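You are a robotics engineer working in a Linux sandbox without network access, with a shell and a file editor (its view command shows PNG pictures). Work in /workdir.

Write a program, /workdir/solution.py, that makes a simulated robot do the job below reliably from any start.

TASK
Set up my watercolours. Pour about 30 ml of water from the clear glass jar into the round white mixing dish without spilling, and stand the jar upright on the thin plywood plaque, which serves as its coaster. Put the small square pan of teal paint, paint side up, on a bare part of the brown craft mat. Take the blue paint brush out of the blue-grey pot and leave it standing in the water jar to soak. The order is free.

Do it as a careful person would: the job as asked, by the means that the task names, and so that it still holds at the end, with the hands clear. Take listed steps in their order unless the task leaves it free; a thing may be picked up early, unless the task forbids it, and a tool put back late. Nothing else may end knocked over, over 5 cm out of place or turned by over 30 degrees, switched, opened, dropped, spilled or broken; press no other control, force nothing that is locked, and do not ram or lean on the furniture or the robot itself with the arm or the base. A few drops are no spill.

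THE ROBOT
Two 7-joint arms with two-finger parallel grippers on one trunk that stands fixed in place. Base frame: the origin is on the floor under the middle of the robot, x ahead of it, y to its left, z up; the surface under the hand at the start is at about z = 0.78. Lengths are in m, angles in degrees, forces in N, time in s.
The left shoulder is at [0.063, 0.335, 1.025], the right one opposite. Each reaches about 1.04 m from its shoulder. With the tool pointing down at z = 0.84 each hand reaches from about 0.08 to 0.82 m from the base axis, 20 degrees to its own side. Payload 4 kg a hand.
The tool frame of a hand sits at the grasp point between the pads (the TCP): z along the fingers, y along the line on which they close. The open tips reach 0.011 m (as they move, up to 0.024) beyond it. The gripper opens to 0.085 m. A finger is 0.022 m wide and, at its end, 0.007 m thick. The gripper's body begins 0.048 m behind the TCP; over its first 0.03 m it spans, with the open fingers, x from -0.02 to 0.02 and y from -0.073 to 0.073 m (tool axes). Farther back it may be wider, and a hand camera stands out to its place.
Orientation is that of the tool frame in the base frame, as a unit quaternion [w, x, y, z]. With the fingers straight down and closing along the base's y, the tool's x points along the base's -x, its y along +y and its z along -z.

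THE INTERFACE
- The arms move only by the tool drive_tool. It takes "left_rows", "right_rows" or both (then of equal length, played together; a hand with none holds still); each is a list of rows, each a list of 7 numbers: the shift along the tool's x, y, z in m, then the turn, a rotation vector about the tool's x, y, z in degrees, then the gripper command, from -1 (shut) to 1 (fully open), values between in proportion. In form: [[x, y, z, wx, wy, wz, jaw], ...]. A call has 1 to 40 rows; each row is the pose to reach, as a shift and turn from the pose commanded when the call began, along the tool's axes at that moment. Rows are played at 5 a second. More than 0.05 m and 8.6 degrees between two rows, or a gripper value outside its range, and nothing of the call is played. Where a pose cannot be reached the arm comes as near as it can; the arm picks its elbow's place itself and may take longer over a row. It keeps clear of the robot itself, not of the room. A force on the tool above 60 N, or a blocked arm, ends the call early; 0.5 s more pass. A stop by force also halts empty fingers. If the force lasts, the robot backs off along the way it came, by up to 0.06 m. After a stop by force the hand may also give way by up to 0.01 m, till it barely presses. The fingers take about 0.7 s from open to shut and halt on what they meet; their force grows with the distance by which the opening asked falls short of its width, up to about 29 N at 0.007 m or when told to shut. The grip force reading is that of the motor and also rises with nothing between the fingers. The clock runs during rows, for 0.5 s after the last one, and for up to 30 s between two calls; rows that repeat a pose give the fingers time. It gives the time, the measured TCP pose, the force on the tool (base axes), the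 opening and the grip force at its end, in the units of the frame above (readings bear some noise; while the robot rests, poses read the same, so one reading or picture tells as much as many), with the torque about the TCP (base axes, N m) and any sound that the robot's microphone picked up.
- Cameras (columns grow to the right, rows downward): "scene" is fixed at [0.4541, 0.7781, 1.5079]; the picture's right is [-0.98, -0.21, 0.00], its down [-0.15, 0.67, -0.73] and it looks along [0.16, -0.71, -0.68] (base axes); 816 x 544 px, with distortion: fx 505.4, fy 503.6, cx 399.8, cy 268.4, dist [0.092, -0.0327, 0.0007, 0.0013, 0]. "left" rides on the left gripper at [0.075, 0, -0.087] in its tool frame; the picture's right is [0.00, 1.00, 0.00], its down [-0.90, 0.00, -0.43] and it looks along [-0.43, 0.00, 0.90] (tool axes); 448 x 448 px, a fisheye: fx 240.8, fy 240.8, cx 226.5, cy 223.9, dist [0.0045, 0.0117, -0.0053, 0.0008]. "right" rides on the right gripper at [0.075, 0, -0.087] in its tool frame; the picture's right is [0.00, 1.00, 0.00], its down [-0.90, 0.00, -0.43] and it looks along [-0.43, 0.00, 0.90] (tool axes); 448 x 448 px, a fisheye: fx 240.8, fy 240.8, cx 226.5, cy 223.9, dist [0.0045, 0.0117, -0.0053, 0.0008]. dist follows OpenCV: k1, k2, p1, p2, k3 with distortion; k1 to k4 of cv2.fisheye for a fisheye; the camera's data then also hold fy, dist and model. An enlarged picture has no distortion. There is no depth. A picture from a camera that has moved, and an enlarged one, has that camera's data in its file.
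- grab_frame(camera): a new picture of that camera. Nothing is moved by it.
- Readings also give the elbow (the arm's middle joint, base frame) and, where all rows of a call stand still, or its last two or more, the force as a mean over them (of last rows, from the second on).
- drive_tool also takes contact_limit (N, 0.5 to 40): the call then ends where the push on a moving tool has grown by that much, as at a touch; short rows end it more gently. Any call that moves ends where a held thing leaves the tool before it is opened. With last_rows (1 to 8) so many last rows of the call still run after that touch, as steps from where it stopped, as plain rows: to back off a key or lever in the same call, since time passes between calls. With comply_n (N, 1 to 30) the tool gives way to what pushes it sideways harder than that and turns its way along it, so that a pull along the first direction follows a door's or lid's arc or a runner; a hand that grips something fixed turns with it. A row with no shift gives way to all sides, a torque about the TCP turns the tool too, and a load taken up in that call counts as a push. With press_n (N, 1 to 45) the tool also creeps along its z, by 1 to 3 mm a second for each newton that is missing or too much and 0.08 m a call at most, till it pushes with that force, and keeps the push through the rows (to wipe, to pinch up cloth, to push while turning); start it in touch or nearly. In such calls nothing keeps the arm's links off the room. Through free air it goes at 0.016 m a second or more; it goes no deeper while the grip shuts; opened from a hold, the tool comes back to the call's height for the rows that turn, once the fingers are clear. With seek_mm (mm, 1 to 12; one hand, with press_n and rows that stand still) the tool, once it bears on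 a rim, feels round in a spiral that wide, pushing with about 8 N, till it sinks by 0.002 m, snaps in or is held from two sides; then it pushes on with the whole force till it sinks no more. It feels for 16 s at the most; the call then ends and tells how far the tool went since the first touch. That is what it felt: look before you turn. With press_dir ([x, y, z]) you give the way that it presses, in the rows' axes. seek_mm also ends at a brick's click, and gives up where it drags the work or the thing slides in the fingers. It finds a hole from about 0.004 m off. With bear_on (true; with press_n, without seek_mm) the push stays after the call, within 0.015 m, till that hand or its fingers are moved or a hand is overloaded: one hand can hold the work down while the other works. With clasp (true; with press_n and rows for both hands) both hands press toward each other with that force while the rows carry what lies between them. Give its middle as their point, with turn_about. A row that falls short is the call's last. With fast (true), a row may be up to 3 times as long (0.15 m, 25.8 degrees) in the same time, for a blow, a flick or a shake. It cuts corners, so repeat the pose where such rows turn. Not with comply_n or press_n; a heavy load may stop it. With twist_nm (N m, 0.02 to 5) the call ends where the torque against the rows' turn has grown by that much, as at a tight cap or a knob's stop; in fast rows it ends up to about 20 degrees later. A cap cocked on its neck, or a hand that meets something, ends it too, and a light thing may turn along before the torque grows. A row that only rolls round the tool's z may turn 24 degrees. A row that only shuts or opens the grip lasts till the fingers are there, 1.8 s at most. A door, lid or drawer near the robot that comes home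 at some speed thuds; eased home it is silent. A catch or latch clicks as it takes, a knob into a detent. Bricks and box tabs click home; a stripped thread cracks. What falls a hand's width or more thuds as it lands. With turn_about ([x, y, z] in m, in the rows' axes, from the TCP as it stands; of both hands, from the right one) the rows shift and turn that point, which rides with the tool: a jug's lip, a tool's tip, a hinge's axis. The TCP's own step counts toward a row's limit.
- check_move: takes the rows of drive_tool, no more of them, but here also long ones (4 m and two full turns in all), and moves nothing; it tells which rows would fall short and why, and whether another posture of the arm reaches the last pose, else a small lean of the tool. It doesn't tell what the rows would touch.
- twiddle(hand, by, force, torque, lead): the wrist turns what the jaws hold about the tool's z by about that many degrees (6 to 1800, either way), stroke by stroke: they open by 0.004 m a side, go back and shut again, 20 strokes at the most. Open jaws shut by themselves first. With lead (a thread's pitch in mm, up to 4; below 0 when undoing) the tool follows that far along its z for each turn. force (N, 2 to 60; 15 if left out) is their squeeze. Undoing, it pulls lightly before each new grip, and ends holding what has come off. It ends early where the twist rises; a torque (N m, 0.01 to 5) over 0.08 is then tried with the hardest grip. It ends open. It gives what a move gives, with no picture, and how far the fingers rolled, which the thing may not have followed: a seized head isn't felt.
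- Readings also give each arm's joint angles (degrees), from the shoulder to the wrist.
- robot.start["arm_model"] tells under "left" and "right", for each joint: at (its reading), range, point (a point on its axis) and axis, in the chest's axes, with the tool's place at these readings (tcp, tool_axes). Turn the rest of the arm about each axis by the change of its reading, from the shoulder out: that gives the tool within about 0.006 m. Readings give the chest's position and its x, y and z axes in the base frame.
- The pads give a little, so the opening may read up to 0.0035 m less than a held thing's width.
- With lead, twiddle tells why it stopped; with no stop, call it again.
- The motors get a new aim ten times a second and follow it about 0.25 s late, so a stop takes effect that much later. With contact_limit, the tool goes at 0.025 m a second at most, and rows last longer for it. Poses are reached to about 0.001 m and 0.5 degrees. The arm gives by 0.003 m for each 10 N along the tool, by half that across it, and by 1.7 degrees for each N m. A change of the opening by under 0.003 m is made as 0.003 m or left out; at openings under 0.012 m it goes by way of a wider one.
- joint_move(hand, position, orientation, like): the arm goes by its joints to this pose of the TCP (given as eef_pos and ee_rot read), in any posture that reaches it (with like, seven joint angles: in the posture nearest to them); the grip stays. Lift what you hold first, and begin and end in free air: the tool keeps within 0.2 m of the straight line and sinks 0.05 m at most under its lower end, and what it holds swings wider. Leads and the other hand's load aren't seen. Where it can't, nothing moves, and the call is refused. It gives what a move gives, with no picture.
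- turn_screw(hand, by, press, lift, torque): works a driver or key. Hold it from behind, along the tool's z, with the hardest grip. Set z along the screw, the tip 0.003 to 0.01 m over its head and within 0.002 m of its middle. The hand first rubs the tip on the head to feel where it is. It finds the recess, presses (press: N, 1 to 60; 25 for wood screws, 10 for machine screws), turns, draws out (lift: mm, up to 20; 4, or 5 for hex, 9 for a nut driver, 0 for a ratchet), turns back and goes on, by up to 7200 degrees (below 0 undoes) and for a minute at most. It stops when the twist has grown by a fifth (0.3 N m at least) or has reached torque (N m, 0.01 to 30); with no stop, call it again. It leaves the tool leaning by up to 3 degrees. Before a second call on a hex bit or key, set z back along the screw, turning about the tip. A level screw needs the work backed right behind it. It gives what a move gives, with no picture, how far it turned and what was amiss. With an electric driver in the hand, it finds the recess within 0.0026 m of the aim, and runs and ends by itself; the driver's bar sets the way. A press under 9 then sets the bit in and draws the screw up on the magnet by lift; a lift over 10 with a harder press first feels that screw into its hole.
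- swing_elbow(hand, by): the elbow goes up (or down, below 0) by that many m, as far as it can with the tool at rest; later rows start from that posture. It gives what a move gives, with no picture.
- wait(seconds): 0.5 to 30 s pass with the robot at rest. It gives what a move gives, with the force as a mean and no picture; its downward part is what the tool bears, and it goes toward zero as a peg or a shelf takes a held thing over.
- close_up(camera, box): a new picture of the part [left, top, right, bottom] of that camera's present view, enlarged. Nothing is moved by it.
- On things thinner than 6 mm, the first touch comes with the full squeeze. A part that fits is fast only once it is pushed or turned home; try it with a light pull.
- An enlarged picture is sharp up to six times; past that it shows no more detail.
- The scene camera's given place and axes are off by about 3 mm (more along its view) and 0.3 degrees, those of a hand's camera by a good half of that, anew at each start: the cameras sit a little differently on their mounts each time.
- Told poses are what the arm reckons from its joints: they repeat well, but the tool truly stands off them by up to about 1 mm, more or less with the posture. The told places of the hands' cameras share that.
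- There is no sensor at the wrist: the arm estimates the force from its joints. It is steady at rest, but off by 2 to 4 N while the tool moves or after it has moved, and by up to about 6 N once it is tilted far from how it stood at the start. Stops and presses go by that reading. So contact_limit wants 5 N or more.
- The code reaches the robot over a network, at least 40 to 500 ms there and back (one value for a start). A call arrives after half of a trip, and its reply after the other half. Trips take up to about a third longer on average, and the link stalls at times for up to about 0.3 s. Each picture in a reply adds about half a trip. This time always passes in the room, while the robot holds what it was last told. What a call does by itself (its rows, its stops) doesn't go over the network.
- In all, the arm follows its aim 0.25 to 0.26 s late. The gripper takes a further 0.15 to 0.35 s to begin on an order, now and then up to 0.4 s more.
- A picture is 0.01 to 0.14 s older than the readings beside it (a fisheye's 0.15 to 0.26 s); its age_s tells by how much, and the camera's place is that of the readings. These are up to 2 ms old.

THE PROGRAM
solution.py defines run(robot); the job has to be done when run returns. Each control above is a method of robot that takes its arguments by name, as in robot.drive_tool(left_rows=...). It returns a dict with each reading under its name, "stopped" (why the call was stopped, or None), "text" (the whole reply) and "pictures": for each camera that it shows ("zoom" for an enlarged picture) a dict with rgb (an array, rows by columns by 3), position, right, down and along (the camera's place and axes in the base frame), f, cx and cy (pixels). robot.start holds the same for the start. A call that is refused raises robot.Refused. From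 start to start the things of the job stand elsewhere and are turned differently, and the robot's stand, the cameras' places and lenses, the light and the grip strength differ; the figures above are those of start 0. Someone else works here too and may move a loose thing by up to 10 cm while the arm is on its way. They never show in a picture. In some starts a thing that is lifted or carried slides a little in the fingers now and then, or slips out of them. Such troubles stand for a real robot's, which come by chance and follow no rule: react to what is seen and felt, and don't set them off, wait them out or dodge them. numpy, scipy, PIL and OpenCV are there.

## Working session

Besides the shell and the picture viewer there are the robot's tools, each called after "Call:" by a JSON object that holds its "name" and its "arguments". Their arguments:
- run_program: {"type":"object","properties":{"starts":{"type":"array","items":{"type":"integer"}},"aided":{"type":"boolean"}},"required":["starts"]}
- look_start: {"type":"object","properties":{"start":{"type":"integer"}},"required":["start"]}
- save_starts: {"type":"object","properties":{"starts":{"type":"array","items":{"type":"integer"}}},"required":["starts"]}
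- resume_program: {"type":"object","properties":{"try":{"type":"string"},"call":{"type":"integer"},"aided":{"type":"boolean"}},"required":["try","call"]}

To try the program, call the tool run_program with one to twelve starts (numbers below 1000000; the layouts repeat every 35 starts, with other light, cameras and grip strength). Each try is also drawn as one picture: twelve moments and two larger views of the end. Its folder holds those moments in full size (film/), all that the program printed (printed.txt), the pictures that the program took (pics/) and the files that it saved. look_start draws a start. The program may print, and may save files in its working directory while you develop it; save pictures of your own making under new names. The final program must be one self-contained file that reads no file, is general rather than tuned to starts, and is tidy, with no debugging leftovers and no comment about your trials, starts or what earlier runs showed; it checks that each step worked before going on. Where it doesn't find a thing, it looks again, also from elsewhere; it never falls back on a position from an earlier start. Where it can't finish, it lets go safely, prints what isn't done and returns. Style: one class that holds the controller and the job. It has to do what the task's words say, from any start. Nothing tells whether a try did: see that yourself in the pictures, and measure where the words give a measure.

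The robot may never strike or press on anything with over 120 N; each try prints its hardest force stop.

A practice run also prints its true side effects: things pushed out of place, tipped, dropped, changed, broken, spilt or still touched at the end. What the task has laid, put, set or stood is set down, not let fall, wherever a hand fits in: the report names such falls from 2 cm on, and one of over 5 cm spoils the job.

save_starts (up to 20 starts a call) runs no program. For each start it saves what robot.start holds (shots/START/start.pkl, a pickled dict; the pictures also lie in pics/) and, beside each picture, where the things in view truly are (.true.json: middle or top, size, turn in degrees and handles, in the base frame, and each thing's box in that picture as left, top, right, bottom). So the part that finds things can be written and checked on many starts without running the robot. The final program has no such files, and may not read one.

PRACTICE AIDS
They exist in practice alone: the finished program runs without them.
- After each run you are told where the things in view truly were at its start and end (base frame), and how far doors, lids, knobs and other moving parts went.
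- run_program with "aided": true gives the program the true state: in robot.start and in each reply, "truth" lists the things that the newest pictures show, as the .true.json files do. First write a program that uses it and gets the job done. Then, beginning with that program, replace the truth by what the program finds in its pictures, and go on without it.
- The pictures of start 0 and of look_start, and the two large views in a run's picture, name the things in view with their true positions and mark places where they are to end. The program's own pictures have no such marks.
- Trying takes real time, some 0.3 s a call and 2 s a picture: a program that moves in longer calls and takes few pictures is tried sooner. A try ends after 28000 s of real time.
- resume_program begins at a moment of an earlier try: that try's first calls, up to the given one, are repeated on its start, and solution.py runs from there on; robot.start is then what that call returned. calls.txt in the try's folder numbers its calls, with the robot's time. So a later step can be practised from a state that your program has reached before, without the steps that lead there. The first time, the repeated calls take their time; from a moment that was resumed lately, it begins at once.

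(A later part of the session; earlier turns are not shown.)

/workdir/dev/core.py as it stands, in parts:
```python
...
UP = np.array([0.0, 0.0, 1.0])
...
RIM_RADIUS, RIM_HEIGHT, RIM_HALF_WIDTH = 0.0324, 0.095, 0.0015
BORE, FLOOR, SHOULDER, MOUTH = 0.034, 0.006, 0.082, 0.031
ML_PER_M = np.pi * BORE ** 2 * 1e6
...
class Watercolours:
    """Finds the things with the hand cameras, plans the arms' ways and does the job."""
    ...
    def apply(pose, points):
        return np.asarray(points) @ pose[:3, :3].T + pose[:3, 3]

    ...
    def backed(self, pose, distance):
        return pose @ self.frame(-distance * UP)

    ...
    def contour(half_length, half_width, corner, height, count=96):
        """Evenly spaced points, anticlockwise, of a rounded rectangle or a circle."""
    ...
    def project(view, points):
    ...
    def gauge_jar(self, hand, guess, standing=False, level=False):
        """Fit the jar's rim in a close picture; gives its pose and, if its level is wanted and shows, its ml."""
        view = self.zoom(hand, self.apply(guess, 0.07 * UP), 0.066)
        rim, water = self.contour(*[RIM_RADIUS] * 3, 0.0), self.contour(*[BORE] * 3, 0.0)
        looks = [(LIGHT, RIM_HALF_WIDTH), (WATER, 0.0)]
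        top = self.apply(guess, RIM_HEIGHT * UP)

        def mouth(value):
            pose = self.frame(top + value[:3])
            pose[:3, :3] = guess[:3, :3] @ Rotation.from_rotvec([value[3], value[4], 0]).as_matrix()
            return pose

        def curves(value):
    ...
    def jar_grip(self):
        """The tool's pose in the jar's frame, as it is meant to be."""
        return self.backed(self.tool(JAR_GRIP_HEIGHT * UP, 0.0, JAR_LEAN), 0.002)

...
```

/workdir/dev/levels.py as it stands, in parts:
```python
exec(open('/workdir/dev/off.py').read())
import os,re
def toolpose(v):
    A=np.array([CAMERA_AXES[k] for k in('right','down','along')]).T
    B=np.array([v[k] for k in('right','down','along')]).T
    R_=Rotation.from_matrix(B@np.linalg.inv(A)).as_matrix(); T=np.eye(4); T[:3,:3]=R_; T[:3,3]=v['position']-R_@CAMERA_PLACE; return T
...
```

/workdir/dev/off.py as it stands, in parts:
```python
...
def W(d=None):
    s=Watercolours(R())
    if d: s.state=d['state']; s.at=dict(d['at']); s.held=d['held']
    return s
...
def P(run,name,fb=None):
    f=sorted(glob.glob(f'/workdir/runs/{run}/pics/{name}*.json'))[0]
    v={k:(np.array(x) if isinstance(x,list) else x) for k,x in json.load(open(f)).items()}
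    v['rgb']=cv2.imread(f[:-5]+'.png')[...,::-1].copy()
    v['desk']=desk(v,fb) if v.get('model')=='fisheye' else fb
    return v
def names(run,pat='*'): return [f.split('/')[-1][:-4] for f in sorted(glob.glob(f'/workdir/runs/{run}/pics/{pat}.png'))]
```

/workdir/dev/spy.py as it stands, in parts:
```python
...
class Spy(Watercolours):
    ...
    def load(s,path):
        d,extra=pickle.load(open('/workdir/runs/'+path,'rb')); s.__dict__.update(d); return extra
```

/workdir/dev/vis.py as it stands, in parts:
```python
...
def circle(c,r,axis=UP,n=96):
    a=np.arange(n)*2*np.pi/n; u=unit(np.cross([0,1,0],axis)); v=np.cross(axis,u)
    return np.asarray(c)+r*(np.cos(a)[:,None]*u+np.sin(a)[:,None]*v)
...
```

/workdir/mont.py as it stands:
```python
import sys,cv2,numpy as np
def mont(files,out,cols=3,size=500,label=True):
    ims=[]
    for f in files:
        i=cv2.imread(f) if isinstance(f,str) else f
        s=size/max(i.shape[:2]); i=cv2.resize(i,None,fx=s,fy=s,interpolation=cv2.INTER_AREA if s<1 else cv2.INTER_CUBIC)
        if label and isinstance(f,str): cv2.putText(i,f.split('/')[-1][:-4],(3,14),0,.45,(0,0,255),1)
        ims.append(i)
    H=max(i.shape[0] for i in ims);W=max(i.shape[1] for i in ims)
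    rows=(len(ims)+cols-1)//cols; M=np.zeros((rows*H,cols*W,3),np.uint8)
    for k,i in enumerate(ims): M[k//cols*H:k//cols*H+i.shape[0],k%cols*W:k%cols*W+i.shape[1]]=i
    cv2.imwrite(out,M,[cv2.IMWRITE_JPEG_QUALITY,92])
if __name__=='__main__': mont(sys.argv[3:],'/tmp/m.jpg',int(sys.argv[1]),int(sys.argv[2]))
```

Call:
{"name": "run_program", "arguments": {"starts": [1051,1052,1053,1054,1055,1056,1057,1058,1059,1060,1061,1062], "aided": false}}

```text
start 1051: the program ran to its end; ended at 260 s after 139 calls; force stops 0; side effects: none; picture: runs/034_start1051/film.png
truly, at the start (base frame, m): water jar middle [0.536, -0.113, 0.827], turned 2.0 degrees; mixing dish middle [0.4, -0.011, 0.793], turned -96.0 degrees; front plaque face top [0.533, -0.016, 0.784], turned 5.0 degrees; paint pan middle [0.43, 0.424, 0.787], turned -162.0 degrees; craft mat top [0.8, 0.28, 0.78], turned -90.0 degrees; paint brush middle [0.693, -0.184, 0.88], turned -90.0 degrees; water jar top [0.536, -0.113, 0.786], turned 2.0 degrees; plywood plaque middle [0.533, -0.016, 0.782], turned 2.0 degrees; brush pot middle [0.693, -0.158, 0.832], turned -90.0 degrees; ink bottle cap middle [0.668, 0.021, 0.829], turned -140.0 degrees; ink bottle middle [0.668, 0.021, 0.806], turned -140.0 degrees; marker middle [0.763, 0.029, 0.787], turned -73.0 degrees
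truly, at the end (base frame, m): water jar middle [0.534, -0.014, 0.831], turned 2.0 degrees; mixing dish middle [0.4, -0.011, 0.793], turned -96.0 degrees; front plaque face top [0.533, -0.016, 0.784], turned 5.0 degrees; paint pan middle [0.68, 0.444, 0.788], turned -180.0 degrees; craft mat top [0.8, 0.28, 0.78], turned -90.0 degrees; paint brush middle [0.531, -0.036, 0.878], turned -121.0 degrees; water jar top [0.534, -0.014, 0.79], turned 2.0 degrees; brush pot middle [0.693, -0.158, 0.832], turned -90.0 degrees; plywood plaque middle [0.533, -0.016, 0.782], turned 2.0 degrees; ink bottle cap middle [0.668, 0.021, 0.829], turned -140.0 degrees
truly, parts that move: screw handle turns from 0 (shut) to 360 (open) degrees: 0 at the start, 0 to 0 on the way, 0 at the end; embossing folder turns from 0 (shut) to 97 (open) degrees: -0 at the start, -0 to -0 on the way, -0 at the end; press carriage slides from 0 (shut) to 265 (open) mm: -0 at the start, -0 to -0 on the way, -0 at the end; press platen slides from 0 (shut) to 41 (open) mm: 0 at the start, 0 to 0 on the way, 0 at the end
Done; 31 ml went into the dish.

start 1052: the program ran to its end; ended at 318 s after 174 calls; force stops 0; side effects: none; picture: runs/034_start1052/film.png
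truly, at the start (base frame, m): water jar middle [0.492, -0.173, 0.827], turned -143.0 degrees; mixing dish middle [0.514, 0.067, 0.793], turned 0.0 degrees; front plaque face top [0.405, -0.302, 0.784], turned -42.0 degrees; paint pan middle [0.416, 0.209, 0.787], turned -61.0 degrees; craft mat top [0.75, 0.28, 0.78], turned -90.0 degrees; paint brush middle [0.643, -0.184, 0.88], turned -90.0 degrees; water jar top [0.492, -0.173, 0.786], turned -143.0 degrees; ink bottle cap middle [0.618, 0.021, 0.829], turned -140.0 degrees; plywood plaque middle [0.405, -0.302, 0.782], turned -45.0 degrees; ink bottle middle [0.618, 0.021, 0.806], turned -140.0 degrees; screw handle middle [0.755, -0.456, 1.001], turned to 0.0 degrees (shut 0.0, open 360.0); brush pot middle [0.643, -0.158, 0.832], turned -90.0 degrees; marker middle [0.713, 0.029, 0.787], turned -73.0 degrees; press platen middle [0.755, -0.44, 0.859], slid to 0.0 (shut 0.0, open 0.041); dictionary page middle [0.757, 0.202, 0.781], its own corners [[0.647, 0.265, 0.781], [0.668, 0.111, 0.783], [0.867, 0.14, 0.783], [0.847, 0.292, 0.781]], 100% lying open; cream card panel middle [0.771, 0.14, 0.781], its own corners [[0.674, 0.152, 0.781], [0.725, 0.053, 0.781], [0.869, 0.128, 0.781], [0.818, 0.226, 0.781]], 100% lying open
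truly, at the end (base frame, m): water jar middle [0.406, -0.306, 0.831], turned -156.0 degrees; mixing dish middle [0.514, 0.067, 0.793], turned 0.0 degrees; front plaque face top [0.405, -0.303, 0.784], turned -42.0 degrees; paint pan middle [0.677, 0.444, 0.788], turned -90.0 degrees; craft mat top [0.75, 0.28, 0.78], turned -90.0 degrees; paint brush middle [0.399, -0.328, 0.878], turned -135.0 degrees; water jar top [0.406, -0.306, 0.79], turned -156.0 degrees; plywood plaque middle [0.405, -0.303, 0.782], turned -45.0 degrees; brush pot middle [0.643, -0.158, 0.832], turned -90.0 degrees; ink bottle cap middle [0.618, 0.021, 0.829], turned -140.0 degrees; ink bottle middle [0.618, 0.021, 0.806], turned -140.0 degrees
truly, parts that move: screw handle turns from 0 (shut) to 360 (open) degrees: 0 at the start, 0 to 0 on the way, 0 at the end; press platen slides from 0 (shut) to 41 (open) mm: 0 at the start, 0 to 0 on the way, 0 at the end; embossing folder turns from 0 (shut) to 97 (open) degrees: -0 at the start, -0 to -0 on the way, -0 at the end; press carriage slides from 0 (shut) to 265 (open) mm: -0 at the start, -0 to -0 on the way, -0 at the end
Trouble: the jar has slid too far in the fingers to pour from.
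Done; 32 ml went into the dish.

start 1053: the program ran to its end; ended at 245 s after 126 calls; force stops 0; side effects: none; picture: runs/034_start1053/film.png
truly, at the start (base frame, m): water jar middle [0.474, -0.08, 0.827], turned -56.0 degrees; mixing dish middle [0.4, 0.113, 0.793], turned 36.0 degrees; front plaque face top [0.5, -0.33, 0.784], turned 133.0 degrees; paint pan middle [0.351, 0.295, 0.787], turned -91.0 degrees; craft mat top [0.75, 0.28, 0.78], turned -90.0 degrees; paint brush middle [0.643, -0.184, 0.88], turned -90.0 degrees; water jar top [0.474, -0.08, 0.786], turned -56.0 degrees; ink bottle cap middle [0.618, 0.021, 0.829], turned -140.0 degrees; ink bottle middle [0.618, 0.021, 0.806], turned -140.0 degrees; brush pot middle [0.643, -0.158, 0.832], turned -90.0 degrees; plywood plaque middle [0.5, -0.33, 0.782], turned 130.0 degrees; marker middle [0.713, 0.029, 0.787], turned -73.0 degrees; dictionary page middle [0.757, 0.202, 0.781], its own corners [[0.647, 0.265, 0.781], [0.668, 0.111, 0.783], [0.867, 0.14, 0.783], [0.847, 0.292, 0.781]], 100% lying open; cream card panel middle [0.771, 0.14, 0.781], its own corners [[0.674, 0.152, 0.781], [0.725, 0.053, 0.781], [0.869, 0.128, 0.781], [0.818, 0.226, 0.781]], 100% lying open; marker cap middle [0.77, 0.047, 0.787], turned -73.0 degrees; white journal card middle [0.731, 0.309, 0.781], its own corners [[0.632, 0.383, 0.781], [0.626, 0.244, 0.781], [0.829, 0.235, 0.781], [0.835, 0.374, 0.781]], 100% lying open
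truly, at the end (base frame, m): water jar middle [0.499, -0.328, 0.831], turned -51.0 degrees; mixing dish middle [0.4, 0.113, 0.793], turned 36.0 degrees; front plaque face top [0.5, -0.329, 0.784], turned 133.0 degrees; paint pan middle [0.682, 0.445, 0.788], turned -90.0 degrees; craft mat top [0.75, 0.28, 0.78], turned -90.0 degrees; paint brush middle [0.497, -0.351, 0.878], turned -123.0 degrees; water jar top [0.499, -0.328, 0.79], turned -51.0 degrees; brush pot middle [0.643, -0.158, 0.832], turned -90.0 degrees; plywood plaque middle [0.5, -0.329, 0.782], turned 130.0 degrees; ink bottle cap middle [0.618, 0.021, 0.829], turned -140.0 degrees; ink bottle middle [0.618, 0.021, 0.806], turned -140.0 degrees
truly, parts that move: screw handle turns from 0 (shut) to 360 (open) degrees: 0 at the start, 0 to 0 on the way, 0 at the end; embossing folder turns from 0 (shut) to 97 (open) degrees: -0 at the start, -0 to -0 on the way, -0 at the end; press carriage slides from 0 (shut) to 265 (open) mm: -0 at the start, -0 to -0 on the way, -0 at the end; press platen slides from 0 (shut) to 41 (open) mm: 0 at the start, 0 to 0 on the way, 0 at the end
Done; 28 ml went into the dish.

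start 1054: the program ran to its end; ended at 224 s after 126 calls; force stops 0; side effects: none; picture: runs/034_start1054/film.png
truly, at the start (base frame, m): water jar middle [0.378, 0.01, 0.827], turned 21.0 degrees; mixing dish middle [0.551, -0.035, 0.793], turned -68.0 degrees; front plaque face top [0.526, -0.207, 0.784], turned -87.0 degrees; paint pan middle [0.507, 0.193, 0.787], turned -72.0 degrees; craft mat top [0.8, 0.28, 0.78], turned -90.0 degrees; paint brush middle [0.693, -0.183, 0.88], turned -90.0 degrees; water jar top [0.378, 0.01, 0.786], turned 21.0 degrees; plywood plaque middle [0.526, -0.207, 0.782], turned -90.0 degrees; brush pot middle [0.693, -0.158, 0.832], turned -90.0 degrees; ink bottle cap middle [0.668, 0.022, 0.829], turned -140.0 degrees; ink bottle middle [0.668, 0.022, 0.806], turned -140.0 degrees
truly, at the end (base frame, m): water jar middle [0.53, -0.202, 0.831], turned 51.0 degrees; mixing dish middle [0.551, -0.035, 0.793], turned -68.0 degrees; front plaque face top [0.526, -0.207, 0.784], turned -87.0 degrees; paint pan middle [0.684, 0.444, 0.788], turned -90.0 degrees; craft mat top [0.8, 0.28, 0.78], turned -90.0 degrees; paint brush middle [0.52, -0.223, 0.878], turned -126.0 degrees; water jar top [0.53, -0.202, 0.79], turned 51.0 degrees; plywood plaque middle [0.526, -0.207, 0.782], turned -90.0 degrees; brush pot middle [0.693, -0.158, 0.832], turned -90.0 degrees; ink bottle cap middle [0.668, 0.022, 0.829], turned -140.0 degrees
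truly, parts that move: screw handle turns from 0 (shut) to 360 (open) degrees: 0 at the start, 0 to 0 on the way, 0 at the end; embossing folder turns from 0 (shut) to 97 (open) degrees: -0 at the start, -0 to -0 on the way, -0 at the end; press carriage slides from 0 (shut) to 265 (open) mm: -0 at the start, -0 to -0 on the way, -0 at the end; press platen slides from 0 (shut) to 41 (open) mm: 0 at the start, 0 to 0 on the way, 0 at the end
Done; 29 ml went into the dish.

start 1055: the program ran to its end; ended at 297 s after 162 calls; force stops 0; side effects: none; picture: runs/034_start1055/film.png
truly, at the start (base frame, m): water jar middle [0.619, 0.056, 0.827], turned -168.0 degrees; mixing dish middle [0.429, 0.007, 0.793], turned 124.0 degrees; front plaque face top [0.582, -0.289, 0.784], turned -66.0 degrees; paint pan middle [0.467, 0.236, 0.787], turned -55.0 degrees; craft mat top [0.85, 0.28, 0.78], turned -90.0 degrees; paint brush middle [0.743, -0.183, 0.88], turned -90.0 degrees; water jar top [0.619, 0.056, 0.786], turned -168.0 degrees; plywood plaque middle [0.582, -0.289, 0.782], turned -69.0 degrees; ink bottle cap middle [0.718, 0.022, 0.829], turned -140.0 degrees; ink bottle middle [0.718, 0.022, 0.806], turned -140.0 degrees; brush pot middle [0.743, -0.158, 0.832], turned -90.0 degrees
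truly, at the end (base frame, m): water jar middle [0.584, -0.29, 0.831], turned -177.0 degrees; mixing dish middle [0.429, 0.007, 0.793], turned 124.0 degrees; front plaque face top [0.582, -0.289, 0.784], turned -66.0 degrees; paint pan middle [0.726, 0.451, 0.788], turned -90.0 degrees; craft mat top [0.85, 0.28, 0.78], turned -90.0 degrees; paint brush middle [0.564, -0.302, 0.878], turned -147.0 degrees; water jar top [0.584, -0.29, 0.79], turned -177.0 degrees; plywood plaque middle [0.582, -0.289, 0.782], turned -69.0 degrees
truly, parts that move: embossing folder turns from 0 (shut) to 97 (open) degrees: -0 at the start, -0 to -0 on the way, -0 at the end; press carriage slides from 0 (shut) to 265 (open) mm: -0 at the start, -0 to -0 on the way, -0 at the end; press crank turns from 0 (shut) to 360 (open) degrees: -0 at the start, -0 to -0 on the way, -0 at the end; press platen slides from 0 (shut) to 41 (open) mm: 0 at the start, 0 to 0 on the way, 0 at the end; screw handle turns from 0 (shut) to 360 (open) degrees: 0 at the start, 0 to 0 on the way, 0 at the end
Trouble: the jar has slid too far in the fingers to pour from.
Done; 36 ml went into the dish.

start 1056: the program ran to its end; ended at 226 s after 125 calls; force stops 0; side effects: none; picture: runs/034_start1056/film.png
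truly, at the start (base frame, m): water jar middle [0.582, 0.161, 0.827], turned -47.0 degrees; mixing dish middle [0.469, 0.169, 0.793], turned -3.0 degrees; front plaque face top [0.613, -0.445, 0.784], turned 166.0 degrees; paint pan middle [0.583, 0.282, 0.787], turned 2.0 degrees; craft mat top [0.85, 0.28, 0.78], turned -90.0 degrees; paint brush middle [0.743, -0.184, 0.88], turned -90.0 degrees; water jar top [0.582, 0.161, 0.786], turned -47.0 degrees; brush pot middle [0.743, -0.158, 0.832], turned -90.0 degrees; ink bottle cap middle [0.718, 0.021, 0.829], turned -140.0 degrees; ink bottle middle [0.718, 0.021, 0.806], turned -140.0 degrees
truly, at the end (base frame, m): water jar middle [0.614, -0.443, 0.831], turned -77.0 degrees; mixing dish middle [0.469, 0.169, 0.793], turned -3.0 degrees; front plaque face top [0.614, -0.445, 0.784], turned 166.0 degrees; paint pan middle [0.726, 0.444, 0.788], turned 0.0 degrees; craft mat top [0.85, 0.28, 0.78], turned -90.0 degrees; paint brush middle [0.594, -0.454, 0.878], turned -170.0 degrees; water jar top [0.614, -0.443, 0.79], turned -77.0 degrees
truly, parts that move: embossing folder turns from 0 (shut) to 97 (open) degrees: -0 at the start, -0 to -0 on the way, -0 at the end; press carriage slides from 0 (shut) to 265 (open) mm: -0 at the start, -0 to -0 on the way, -0 at the end; press crank turns from 0 (shut) to 360 (open) degrees: -0 at the start, -0 to -0 on the way, -0 at the end; press platen slides from 0 (shut) to 41 (open) mm: 0 at the start, 0 to 0 on the way, 0 at the end; screw handle turns from 0 (shut) to 360 (open) degrees: 0 at the start, 0 to 0 on the way, 0 at the end
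Done; 37 ml went into the dish.

start 1057: the program ran to its end; ended at 233 s after 126 calls; force stops 0; side effects: none; picture: runs/034_start1057/film.png
truly, at the start (base frame, m): water jar middle [0.332, 0.049, 0.827], turned -122.0 degrees; mixing dish middle [0.503, 0.078, 0.793], turned -35.0 degrees; front plaque face top [0.474, -0.328, 0.784], turned 171.0 degrees; paint pan middle [0.522, 0.344, 0.787], turned 106.0 degrees; craft mat top [0.75, 0.28, 0.78], turned -90.0 degrees; paint brush middle [0.643, -0.183, 0.88], turned -90.0 degrees; water jar top [0.332, 0.049, 0.786], turned -122.0 degrees; ink bottle cap middle [0.618, 0.022, 0.829], turned -140.0 degrees; ink bottle middle [0.618, 0.022, 0.806], turned -140.0 degrees; brush pot middle [0.643, -0.158, 0.832], turned -90.0 degrees; plywood plaque middle [0.474, -0.328, 0.782], turned 168.0 degrees; marker middle [0.713, 0.029, 0.787], turned -73.0 degrees; dictionary page middle [0.757, 0.202, 0.781], its own corners [[0.647, 0.265, 0.781], [0.668, 0.111, 0.783], [0.867, 0.14, 0.783], [0.847, 0.292, 0.781]], 100% lying open; white journal card middle [0.731, 0.309, 0.781], its own corners [[0.632, 0.383, 0.781], [0.626, 0.244, 0.781], [0.829, 0.235, 0.781], [0.835, 0.375, 0.781]], 100% lying open; cream card panel middle [0.771, 0.14, 0.781], its own corners [[0.674, 0.152, 0.781], [0.725, 0.053, 0.781], [0.869, 0.128, 0.781], [0.818, 0.226, 0.781]], 100% lying open
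truly, at the end (base frame, m): water jar middle [0.475, -0.327, 0.831], turned -90.0 degrees; mixing dish middle [0.503, 0.078, 0.793], turned -35.0 degrees; front plaque face top [0.474, -0.328, 0.784], turned 171.0 degrees; paint pan middle [0.687, 0.444, 0.788], turned 90.0 degrees; craft mat top [0.75, 0.28, 0.78], turned -90.0 degrees; paint brush middle [0.474, -0.35, 0.878], turned -130.0 degrees; water jar top [0.475, -0.327, 0.79], turned -90.0 degrees; plywood plaque middle [0.474, -0.328, 0.782], turned 168.0 degrees; brush pot middle [0.643, -0.158, 0.832], turned -90.0 degrees; ink bottle cap middle [0.618, 0.022, 0.829], turned -140.0 degrees; ink bottle middle [0.618, 0.022, 0.806], turned -140.0 degrees
truly, parts that move: screw handle turns from 0 (shut) to 360 (open) degrees: 0 at the start, 0 to 0 on the way, 0 at the end; embossing folder turns from 0 (shut) to 97 (open) degrees: -0 at the start, -0 to -0 on the way, -0 at the end; press carriage slides from 0 (shut) to 265 (open) mm: -0 at the start, -0 to -0 on the way, -0 at the end; press platen slides from 0 (shut) to 41 (open) mm: 0 at the start, 0 to 0 on the way, 0 at the end
Done; 30 ml went into the dish.

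start 1058: the program ran to its end; ended at 242 s after 127 calls; force stops 0; side effects: none; picture: runs/034_start1058/film.png
truly, at the start (base frame, m): water jar middle [0.478, 0.194, 0.827], turned -153.0 degrees; mixing dish middle [0.388, -0.07, 0.793], turned 90.0 degrees; front plaque face top [0.528, -0.317, 0.784], turned -53.0 degrees; paint pan middle [0.579, 0.402, 0.787], turned 101.0 degrees; craft mat top [0.8, 0.28, 0.78], turned -90.0 degrees; paint brush middle [0.693, -0.184, 0.88], turned -90.0 degrees; water jar top [0.478, 0.194, 0.786], turned -153.0 degrees; ink bottle cap middle [0.668, 0.021, 0.829], turned -140.0 degrees; ink bottle middle [0.668, 0.021, 0.806], turned -140.0 degrees; brush pot middle [0.693, -0.158, 0.832], turned -90.0 degrees; plywood plaque middle [0.528, -0.317, 0.782], turned -56.0 degrees; white journal card middle [0.781, 0.309, 0.781], its own corners [[0.682, 0.383, 0.781], [0.676, 0.244, 0.781], [0.879, 0.235, 0.781], [0.885, 0.374, 0.781]], 100% lying open; dictionary page middle [0.807, 0.202, 0.781], its own corners [[0.697, 0.265, 0.781], [0.718, 0.111, 0.783], [0.917, 0.14, 0.783], [0.897, 0.292, 0.781]], 100% lying open; marker middle [0.763, 0.029, 0.787], turned -73.0 degrees; cream card panel middle [0.821, 0.14, 0.781], its own corners [[0.724, 0.152, 0.781], [0.775, 0.053, 0.781], [0.919, 0.127, 0.781], [0.868, 0.226, 0.781]], 100% lying open
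truly, at the end (base frame, m): water jar middle [0.53, -0.318, 0.831], turned -157.0 degrees; mixing dish middle [0.388, -0.07, 0.793], turned 90.0 degrees; front plaque face top [0.528, -0.317, 0.784], turned -53.0 degrees; paint pan middle [0.675, 0.437, 0.788], turned 90.0 degrees; craft mat top [0.8, 0.28, 0.78], turned -90.0 degrees; paint brush middle [0.525, -0.341, 0.878], turned -129.0 degrees; water jar top [0.53, -0.318, 0.79], turned -157.0 degrees; plywood plaque middle [0.528, -0.317, 0.782], turned -56.0 degrees; brush pot middle [0.693, -0.158, 0.832], turned -90.0 degrees; ink bottle cap middle [0.668, 0.021, 0.829], turned -140.0 degrees
truly, parts that move: screw handle turns from 0 (shut) to 360 (open) degrees: 0 at the start, 0 to 0 on the way, 0 at the end; embossing folder turns from 0 (shut) to 97 (open) degrees: -0 at the start, -0 to -0 on the way, -0 at the end; press carriage slides from 0 (shut) to 265 (open) mm: -0 at the start, -0 to -0 on the way, -0 at the end; press platen slides from 0 (shut) to 41 (open) mm: 0 at the start, 0 to 0 on the way, 0 at the end
Done; 27 ml went into the dish.

start 1059: the program ran to its end; ended at 231 s after 127 calls; force stops 0; side effects: none; picture: runs/034_start1059/film.png
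truly, at the start (base frame, m): water jar middle [0.55, -0.106, 0.827], turned 15.0 degrees; mixing dish middle [0.457, 0.294, 0.793], turned 76.0 degrees; front plaque face top [0.452, -0.415, 0.784], turned 55.0 degrees; paint pan middle [0.511, 0.47, 0.787], turned 99.0 degrees; craft mat top [0.85, 0.28, 0.78], turned -90.0 degrees; paint brush middle [0.743, -0.184, 0.88], turned -90.0 degrees; water jar top [0.55, -0.106, 0.786], turned 15.0 degrees; ink bottle cap middle [0.718, 0.021, 0.829], turned -140.0 degrees; ink bottle middle [0.718, 0.021, 0.806], turned -140.0 degrees; plywood plaque middle [0.452, -0.415, 0.782], turned 52.0 degrees; brush pot middle [0.743, -0.158, 0.832], turned -90.0 degrees; white journal card middle [0.831, 0.309, 0.781], its own corners [[0.732, 0.383, 0.781], [0.726, 0.244, 0.781], [0.929, 0.235, 0.781], [0.935, 0.374, 0.781]], 100% lying open
truly, at the end (base frame, m): water jar middle [0.451, -0.414, 0.831], turned 16.0 degrees; mixing dish middle [0.457, 0.294, 0.793], turned 76.0 degrees; front plaque face top [0.453, -0.416, 0.784], turned 55.0 degrees; paint pan middle [0.725, 0.444, 0.788], turned 90.0 degrees; craft mat top [0.85, 0.28, 0.78], turned -90.0 degrees; paint brush middle [0.443, -0.436, 0.878], turned -171.0 degrees; water jar top [0.451, -0.414, 0.79], turned 16.0 degrees; plywood plaque middle [0.453, -0.416, 0.782], turned 52.0 degrees
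truly, parts that move: embossing folder turns from 0 (shut) to 97 (open) degrees: -0 at the start, -0 to -0 on the way, -0 at the end; press carriage slides from 0 (shut) to 265 (open) mm: -0 at the start, -0 to -0 on the way, -0 at the end; press crank turns from 0 (shut) to 360 (open) degrees: -0 at the start, -0 to -0 on the way, -0 at the end; press platen slides from 0 (shut) to 41 (open) mm: 0 at the start, 0 to 0 on the way, 0 at the end; screw handle turns from 0 (shut) to 360 (open) degrees: 0 at the start, 0 to 0 on the way, 0 at the end
Done; 30 ml went into the dish.

start 1060: the program ran to its end; ended at 265 s after 127 calls; force stops 0; side effects: none; picture: runs/034_start1060/film.png
truly, at the start (base frame, m): water jar middle [0.436, -0.169, 0.827], turned 6.0 degrees; mixing dish middle [0.441, 0.265, 0.793], turned -79.0 degrees; front plaque face top [0.564, -0.178, 0.784], turned -65.0 degrees; paint pan middle [0.447, 0.41, 0.787], turned 158.0 degrees; craft mat top [0.8, 0.23, 0.78], turned -90.0 degrees; paint brush middle [0.693, -0.233, 0.88], turned -90.0 degrees; water jar top [0.436, -0.169, 0.786], turned 6.0 degrees; plywood plaque middle [0.564, -0.178, 0.782], turned -68.0 degrees; brush pot middle [0.693, -0.208, 0.832], turned -90.0 degrees; ink bottle cap middle [0.668, -0.028, 0.829], turned -140.0 degrees; ink bottle middle [0.668, -0.028, 0.806], turned -140.0 degrees; marker middle [0.763, -0.021, 0.787], turned -73.0 degrees; screw handle middle [0.805, -0.506, 1.001], turned to 0.0 degrees (shut 0.0, open 360.0)
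truly, at the end (base frame, m): water jar middle [0.567, -0.181, 0.831], turned 26.0 degrees; mixing dish middle [0.441, 0.265, 0.793], turned -79.0 degrees; front plaque face top [0.564, -0.178, 0.784], turned -65.0 degrees; paint pan middle [0.683, 0.396, 0.788], turned 180.0 degrees; craft mat top [0.8, 0.23, 0.78], turned -90.0 degrees; paint brush middle [0.551, -0.198, 0.878], turned -134.0 degrees; water jar top [0.567, -0.181, 0.79], turned 26.0 degrees; plywood plaque middle [0.564, -0.178, 0.782], turned -68.0 degrees; brush pot middle [0.693, -0.208, 0.832], turned -90.0 degrees; ink bottle cap middle [0.668, -0.028, 0.829], turned -140.0 degrees
truly, parts that move: screw handle turns from 0 (shut) to 360 (open) degrees: 0 at the start, 0 to 0 on the way, 0 at the end; embossing folder turns from 0 (shut) to 97 (open) degrees: -0 at the start, -0 to -0 on the way, -0 at the end; press carriage slides from 0 (shut) to 265 (open) mm: -0 at the start, -0 to -0 on the way, -0 at the end; press platen slides from 0 (shut) to 41 (open) mm: 0 at the start, 0 to 0 on the way, 0 at the end
Done; 28 ml went into the dish.

start 1061: the program ran to its end; ended at 383 s after 184 calls; force stops 0; side effects: none; picture: runs/034_start1061/film.png
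truly, at the start (base frame, m): water jar middle [0.462, -0.322, 0.827], turned 45.0 degrees; mixing dish middle [0.532, 0.068, 0.793], turned 77.0 degrees; front plaque face top [0.448, -0.149, 0.784], turned 129.0 degrees; paint pan middle [0.438, 0.182, 0.787], turned -163.0 degrees; craft mat top [0.85, 0.23, 0.78], turned -90.0 degrees; paint brush middle [0.743, -0.234, 0.88], turned -90.0 degrees; water jar top [0.462, -0.322, 0.786], turned 45.0 degrees; plywood plaque middle [0.448, -0.149, 0.782], turned 126.0 degrees; ink bottle cap middle [0.718, -0.029, 0.829], turned -140.0 degrees; ink bottle middle [0.718, -0.029, 0.806], turned -140.0 degrees
truly, at the end (base frame, m): water jar middle [0.449, -0.151, 0.831], turned 33.0 degrees; mixing dish middle [0.532, 0.068, 0.793], turned 77.0 degrees; front plaque face top [0.447, -0.149, 0.784], turned 129.0 degrees; paint pan middle [0.731, 0.396, 0.788], turned 180.0 degrees; craft mat top [0.85, 0.23, 0.78], turned -90.0 degrees; paint brush middle [0.453, -0.173, 0.878], turned -130.0 degrees; water jar top [0.449, -0.151, 0.79], turned 33.0 degrees; plywood plaque middle [0.447, -0.149, 0.782], turned 126.0 degrees
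truly, parts that move: embossing folder turns from 0 (shut) to 97 (open) degrees: -0 at the start, -0 to -0 on the way, -0 at the end; press carriage slides from 0 (shut) to 265 (open) mm: -0 at the start, -0 to -0 on the way, -0 at the end; press platen slides from 0 (shut) to 41 (open) mm: 0 at the start, 0 to 0 on the way, 0 at the end; screw handle turns from 0 (shut) to 360 (open) degrees: 0 at the start, 0 to 0 on the way, 0 at the end
Trouble: the jar has slid in the fingers while it poured.
Done; 31 ml went into the dish.

start 1062: the program ran to its end; ended at 314 s after 163 calls; force stops 0; side effects: none; picture: runs/034_start1062/film.png
truly, at the start (base frame, m): water jar middle [0.532, 0.116, 0.827], turned -85.0 degrees; mixing dish middle [0.429, 0.207, 0.793], turned -87.0 degrees; front plaque face top [0.584, -0.322, 0.784], turned -44.0 degrees; paint pan middle [0.475, 0.374, 0.787], turned 33.0 degrees; craft mat top [0.85, 0.28, 0.78], turned -90.0 degrees; paint brush middle [0.743, -0.183, 0.88], turned -90.0 degrees; water jar top [0.532, 0.116, 0.786], turned -85.0 degrees; ink bottle cap middle [0.718, 0.022, 0.829], turned -140.0 degrees; plywood plaque middle [0.584, -0.322, 0.782], turned -47.0 degrees; ink bottle middle [0.718, 0.022, 0.806], turned -140.0 degrees; brush pot middle [0.743, -0.158, 0.832], turned -90.0 degrees; white journal card middle [0.831, 0.309, 0.781], its own corners [[0.732, 0.383, 0.781], [0.726, 0.244, 0.781], [0.929, 0.235, 0.781], [0.935, 0.375, 0.781]], 100% lying open; marker middle [0.813, 0.029, 0.787], turned -73.0 degrees
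truly, at the end (base frame, m): water jar middle [0.585, -0.322, 0.831], turned -127.0 degrees; mixing dish middle [0.429, 0.205, 0.793], turned -86.0 degrees; front plaque face top [0.584, -0.322, 0.784], turned -44.0 degrees; paint pan middle [0.727, 0.445, 0.788], turned 0.0 degrees; craft mat top [0.85, 0.28, 0.78], turned -90.0 degrees; paint brush middle [0.569, -0.337, 0.878], turned -152.0 degrees; water jar top [0.585, -0.322, 0.79], turned -127.0 degrees; plywood plaque middle [0.584, -0.322, 0.782], turned -47.0 degrees
truly, parts that move: embossing folder turns from 0 (shut) to 97 (open) degrees: -0 at the start, -0 to -0 on the way, -0 at the end; press carriage slides from 0 (shut) to 265 (open) mm: -0 at the start, -0 to -0 on the way, -0 at the end; press crank turns from 0 (shut) to 360 (open) degrees: -0 at the start, -0 to -0 on the way, -0 at the end; press platen slides from 0 (shut) to 41 (open) mm: 0 at the start, 0 to 0 on the way, 0 at the end; screw handle turns from 0 (shut) to 360 (open) degrees: 0 at the start, 0 to 0 on the way, 0 at the end
Trouble: the jar has slid too far in the fingers to pour from.
Done; 33 ml went into the dish.
```

```bash
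cd /workdir && (./py dev/levels.py $(cd runs; ls -d 034_start105[1-6]) > /tmp/l1.txt 2>&1 & ./py dev/levels.py $(cd runs; ls -d 034_start105[7-9] 034_start106*) > /tmp/l2.txt 2>&1; wait); cat /tmp/l1.txt /tmp/l2.txt | tr '\n' ' ' | sed 's/ 034_start/\n/g; s/   */ | /g; s/tilt/t/g; s/rel/r/g; s/dz/z/g; s/the jar doesn.t show clearly/?/g' | cut -c1-330; echo; sed -n 47,68p runs/034_start1056/calls.txt | tr '\n' '|'; echo;  sed -n 84,106p runs/034_start1055/calls.txt | tr '\n' '|'
```

```text
034_start1051 | 50:140.3 t0.6 r-0.6 z70 | 68:137.4 t1.0 r-0.7 z70 | 76:109.5 t0.7 r-0.2 z70 | 93:110.8 t0.5 r-0.3 z70
1052 | 55:140.2 t0.6 r-0.7 z69 | 63:137.5 t0.8 r-0.9 z85 | 97:138.5 t0.6 r-0.4 z68 | 105:138.5 t0.4 r-0.3 z69 | 113:108.6 t0.1 r-0.2 z69 | 128:109.9 t0.3 r0.0 z69
1053 | 49:140.2 t0.7 r-0.7 z71 | 57:137.2 t1.0 r-0.9 z72 | 65:112.1 t0.4 r-0.4 z71 | 80:111.6 t0.5 r-0.5 z72
1054 | 49:138.0 t0.8 r-0.7 z71 | 57:136.8 t0.7 r-0.6 z71 | 65:108.9 t0.3 r-0.3 z71 | 80:109.8 t0.6 r-0.6 z71
1055 | 50:140.3 t0.5 r-0.8 z72 | 58:141.0 t0.3 r-0.2 z93 | 87:138.2 t1.1 r-0.9 z72 | 95:133.1 t1.9 r-1.7 z72 | 103:103.9 t1.5 r-1.3 z71 | 117:110.1 t1.3 r-1.3 z72
1056 | 49:138.8 t0.4 r-0.7 z69 | 57:134.0 t1.7 r-1.3 z69 | 65:102.0 t0.8 r-0.8 z69 | 79:?
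1057 | 49:138.8 t0.2 r-0.2 z68 | 57:136.9 t0.5 r-0.2 z68 | 65:108.4 t0.4 r0.2 z68 | 80:109.6 t0.2 r0.1 z68
1058 | 50:139.1 t0.6 r-0.8 z70 | 58:140.1 t2.7 r-2.9 z76 | 66:112.2 t1.1 r-2.9 z76 | 77:112.3 t3.3 r-5.0 z82 | 82:113.4 t3.0 r-4.7 z82
1059 | 50:141.0 t0.6 r-0.5 z70 | 58:138.6 t1.1 r-0.9 z70 | 66:110.7 t0.4 r-0.5 z70 | 81:111.2 t0.8 r-0.9 z70
1060 | 50:140.1 t0.2 r-0.2 z69 | 58:139.0 t0.5 r-0.4 z69 | 66:111.7 t0.4 r0.1 z69 | 81:109.5 t0.2 r0.3 z69
1061 | 54:139.9 t0.3 r-0.6 z66 | 66:138.8 t0.2 r-0.3 z66 | 74:117.1 t2.6 r-3.0 z67 | 107:117.5 t0.1 r-0.2 z66 | 115:117.4 t0.3 r-0.1 z66 | 123:109.3 t0.1 r-0.2 z66 | 138:108.4 t0.3 r-0.5 z66
1062 | 50:139.6 t0.5 r-0.4 z70 | 58:? | 87:138.4 t0.9 r-0.7 z72 | 95:135.6 t0.9 r-1.2 z72 | 103:106.6 t0.5 r-0.3 z72 | 117:? 

47 95.1 s drive_tool|48 98.6 s wait|49 98.7 s close_up|50 100.8 s drive_tool|51 100.9 s grab_frame|52 101.0 s grab_frame|53 101.9 s check_move|54 103.2 s drive_tool|55 108.0 s drive_tool|56 111.6 s wait|57 111.7 s close_up|58 112.0 s grab_frame|59 117.1 s drive_tool|60 117.1 s close_up|61 117.3 s grab_frame|62 120.9 s drive_tool|63 125.3 s drive_tool|64 128.9 s wait|65 128.9 s close_up|66 129.3 s grab_frame|67 129.4 s grab_frame|68 130.3 s check_move|
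84 163.9 s drive_tool|85 166.0 s drive_tool|86 169.7 s wait|87 169.8 s close_up|88 172.0 s drive_tool|89 172.1 s grab_frame|90 172.3 s grab_frame|91 173.3 s check_move|92 174.7 s drive_tool|93 177.4 s drive_tool|94 181.0 s wait|95 181.2 s close_up|96 181.6 s grab_frame|97 186.7 s drive_tool|98 186.9 s close_up|99 187.1 s grab_frame|100 190.8 s drive_tool|101 195.2 s drive_tool|102 198.9 s wait|103 199.0 s close_up|104 199.5 s grab_frame|105 199.7 s grab_frame|106 200.7 s check_move|
```

```bash
cd /workdir && cat > dev/lv2.py <<'E'
exec(open('/workdir/dev/levels.py').read().split('def study')[0])
def items(run):
    calls=[l.split() for l in open(f'/workdir/runs/{run}/calls.txt')]
    kinds={int(c[0]):c[3] for c in calls}
    ns=[n for n in names(run) if not n.startswith('000')]
    pics=[c for c in calls if c[3] in('grab_frame','close_up')]; last=None
    for i,(c,n) in enumerate(zip(pics,ns)):
        k=int(c[0])
        if c[3]=='close_up' and kinds[k-1]=='wait':
            z=P(run,n)
            near=[P(run,m) for m in ns[i+1:i+4]+ns[i-2:i] if not m.endswith('zoom')]
            near=[v for v in near if np.linalg.norm(v['position']-z['position'])<.03]
            if not near: continue
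            last=min(near,key=lambda v:np.linalg.norm(v['position']-z['position']))
            T=toolpose(last); T[:3,3]+=z['position']-last['position']; z['desk']=last['desk']
            yield k,z,T
def overlay(z,j,ml,name):
    s=W(); im=z['rgb'][...,::-1].copy()
    for pts,col in ((s.apply(j,s.contour(*[RIM_RADIUS]*3,RIM_HEIGHT,48)),(0,0,255)),(s.apply(j,(FLOOR+ml/ML_PER_M)*UP)+s.contour(*[BORE]*3,0,48),(0,160,0))):
        for u,v in s.project(z,pts): cv2.circle(im,(int(round(u*8)),int(round(v*8))),8,col,-1,cv2.LINE_AA,3)
    cv2.imwrite(name,im)
E
cat > /tmp/a.py <<'E'
exec(open('/workdir/dev/lv2.py').read())
for run,ks in (('034_start1055',(87,95,103)),('034_start1056',(49,57,65))):
    for k,z,T in items(run):
        if k in ks:
            s=W(); s.zoom=lambda *a:z; j,ml=s.gauge_jar('x',T@np.linalg.inv(s.jar_grip()),level=True)
            print(run,k,round(ml,1),((np.linalg.inv(T)@s.backed(j,-RIM_HEIGHT))[:3,3]*1000).round(1)); overlay(z,j,ml,f'/tmp/o{run[-2:]}_{k:03d}.png')
E
rm -f /tmp/o*.png; ./py /tmp/a.py; python3 mont.py 3 460 /tmp/o5*.png
```

```text
034_start1055 87 138.2 [ 20.6   0.7 -11.3]
034_start1055 95 133.1 [ 21.   -0.2 -11. ]
034_start1055 103 103.9 [ 21.2  -0.3 -10.9]
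034_start1056 49 138.8 [ 23.6  -0.2 -11.9]
034_start1056 57 134.0 [ 22.7  -0.5 -12.2]
034_start1056 65 102.0 [ 22.8  -0.5 -12.2]
```

View /tmp/m.jpg

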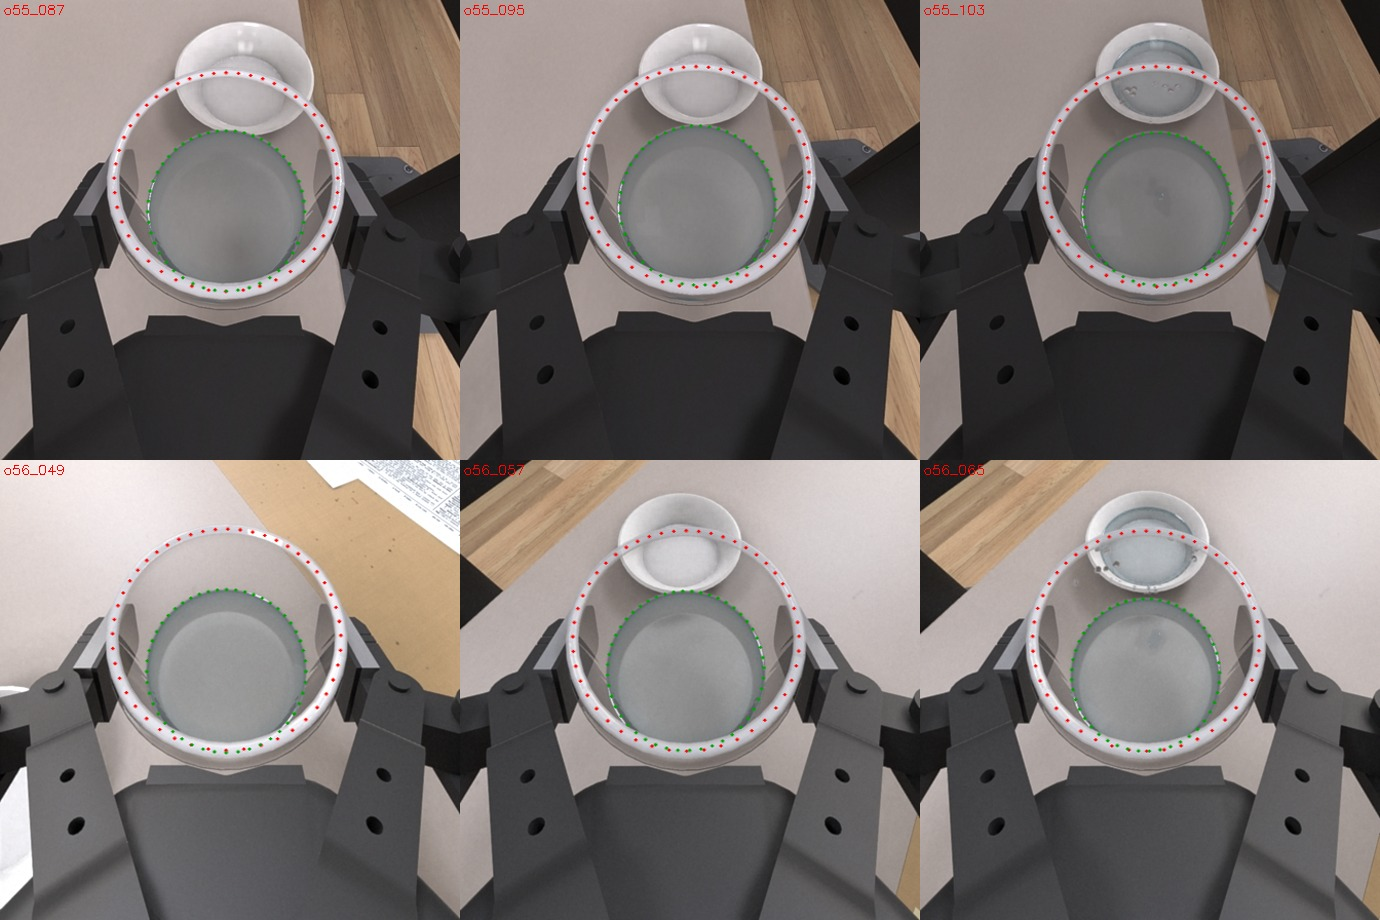

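```bash
cd /workdir && cat > /tmp/a.py <<'E'
exec(open('/workdir/dev/lv2.py').read())
runs=sorted(os.path.basename(r) for r in glob.glob('/workdir/runs/0[23][0-9]_start10[1-9][0-9]') if os.path.basename(r)[:3] in('028','029','031','034'))
D={}
for run in runs:
    D[run]=[(k,z,T) for k,z,T in items(run)]
pickle.dump(D,open('/tmp/lv.pkl','wb')); print(len(D),sum(map(len,D.values())))
E
./py /tmp/a.py; cat > /tmp/b.py <<'E'
exec(open('/workdir/dev/off.py').read())
import inspect,textwrap,core
from multiprocessing import Pool
D=pickle.load(open('/tmp/lv.pkl','rb'))
src=textwrap.dedent(inspect.getsource(Watercolours.gauge_jar))
src=src.replace('''    looks = [''','''    if GAP:
        d = view["position"] - guess[:3, 3]
        a = np.arctan2(d[1], d[0]) + np.radians(np.linspace(GAP, 360 - GAP, 96))
        water = BORE * np.stack([np.cos(a), np.sin(a), 0 * a], 1)
    looks = [''')
exec(src)
GAPS=(0,30,45,60)
def one(run):
    global GAP
    out=[]
    for GAP in GAPS:
        row=[]
        for k,z,T in D[run]:
            s=W(); s.zoom=lambda *a:z
            try:
                j,ml=gauge_jar(s,'x',T@np.linalg.inv(s.jar_grip()),level=True); g=np.linalg.inv(j)@T
                row.append((ml or np.nan,Rotation.from_matrix((np.linalg.inv(s.jar_grip())@g)[:3,:3]).as_rotvec(degrees=True)[1]))
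            except RuntimeError: row.append((np.nan,np.nan))
        out.append(row)
    return np.array(out)
with Pool(2) as p: res=dict(zip(D,p.map(one,list(D))))
pickle.dump(res,open('/tmp/res.pkl','wb'))
for i,g in enumerate(GAPS):
    full=[r[i,:,0][r[0,:,0]>130] for r in res.values()]
    first=np.array([f[0] for f in full]); d=np.concatenate([f[1:]-f[0] for f in full])
    low=[r[i,:,0][r[0,:,0]<116] for r in res.values()]; e=np.array([l[0]-l[-1] for l in low if len(l)>1]); p=np.array([f[0]-l[0] for f,l in zip(full,low)])
    print(g,'first %.1f sd %.2f'%(np.nanmean(first),np.nanstd(first)),'| later full %.2f sd %.2f min %.1f max %.1f'%(np.nanmean(d),np.nanstd(d),np.nanmin(d),np.nanmax(d)),'| after-vs-plaque %.2f sd %.2f min %.1f max %.1f'%(np.nanmean(e),np.nanstd(e),np.nanmin(e),np.nanmax(e)),'| poured %.1f sd %.2f'%(np.nanmean(p),np.nanstd(p)),'nan',sum(np.isnan(r[i,:,0]).sum() for r in res.values()))
for k in res:
    if k[-4:] in('1055','1056','1021','1048'): print(k); print(res[k][...,0].round(1))
E
time ./py /tmp/b.py
```

```text
48 236
0 first 139.5 sd 0.73 | later full -2.07 sd 1.52 min -7.2 max 1.0 | after-vs-plaque -0.49 sd 1.53 min -6.2 max 2.2 | poured 30.1 sd 2.62 nan 3
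30 first 139.8 sd 0.60 | later full -1.31 sd 0.93 min -3.7 max 0.5 | after-vs-plaque -0.25 sd 0.89 min -1.8 max 1.8 | poured 29.5 sd 2.43 nan 3
45 first 139.9 sd 0.57 | later full -1.13 sd 0.92 min -3.8 max 0.6 | after-vs-plaque -0.52 sd 0.87 min -2.5 max 1.5 | poured 29.4 sd 2.54 nan 3
60 first 140.2 sd 0.52 | later full -0.86 sd 1.17 min -7.3 max 1.6 | after-vs-plaque -0.47 sd 1.38 min -8.2 max 1.5 | poured 29.8 sd 2.72 nan 3
028_start1021
[[137.6 134.2 106.1 107.4]
 [138.6 138.  107.  107.9]
 [138.8 138.3 107.2 108. ]
 [139.  138.8 107.3 108.1]]
031_start1048
[[138.7 134.8 112.3 111.5]
 [138.9 138.2 112.6 112. ]
 [139.2 139.1 113.6 113.1]
 [139.3 140.6 113.2 112.6]]
034_start1055
[[140.3 141.  138.2 133.1 103.9 110.1]
 [140.3 140.9 139.3 137.7 111.8 110.7]
 [140.5 140.2 139.7 137.9 112.1 111.7]
 [140.6 139.7 140.1 138.1 112.2 111.6]]
034_start1056
[[138.8 134.  102.  106.3]
 [139.  137.3 106.9 106.6]
 [139.2 139.2 107.6 107.6]
 [139.5 139.3 107.4 107. ]]
real	3m48.625s
user	4m12.467s
sys	3m8.503s
```

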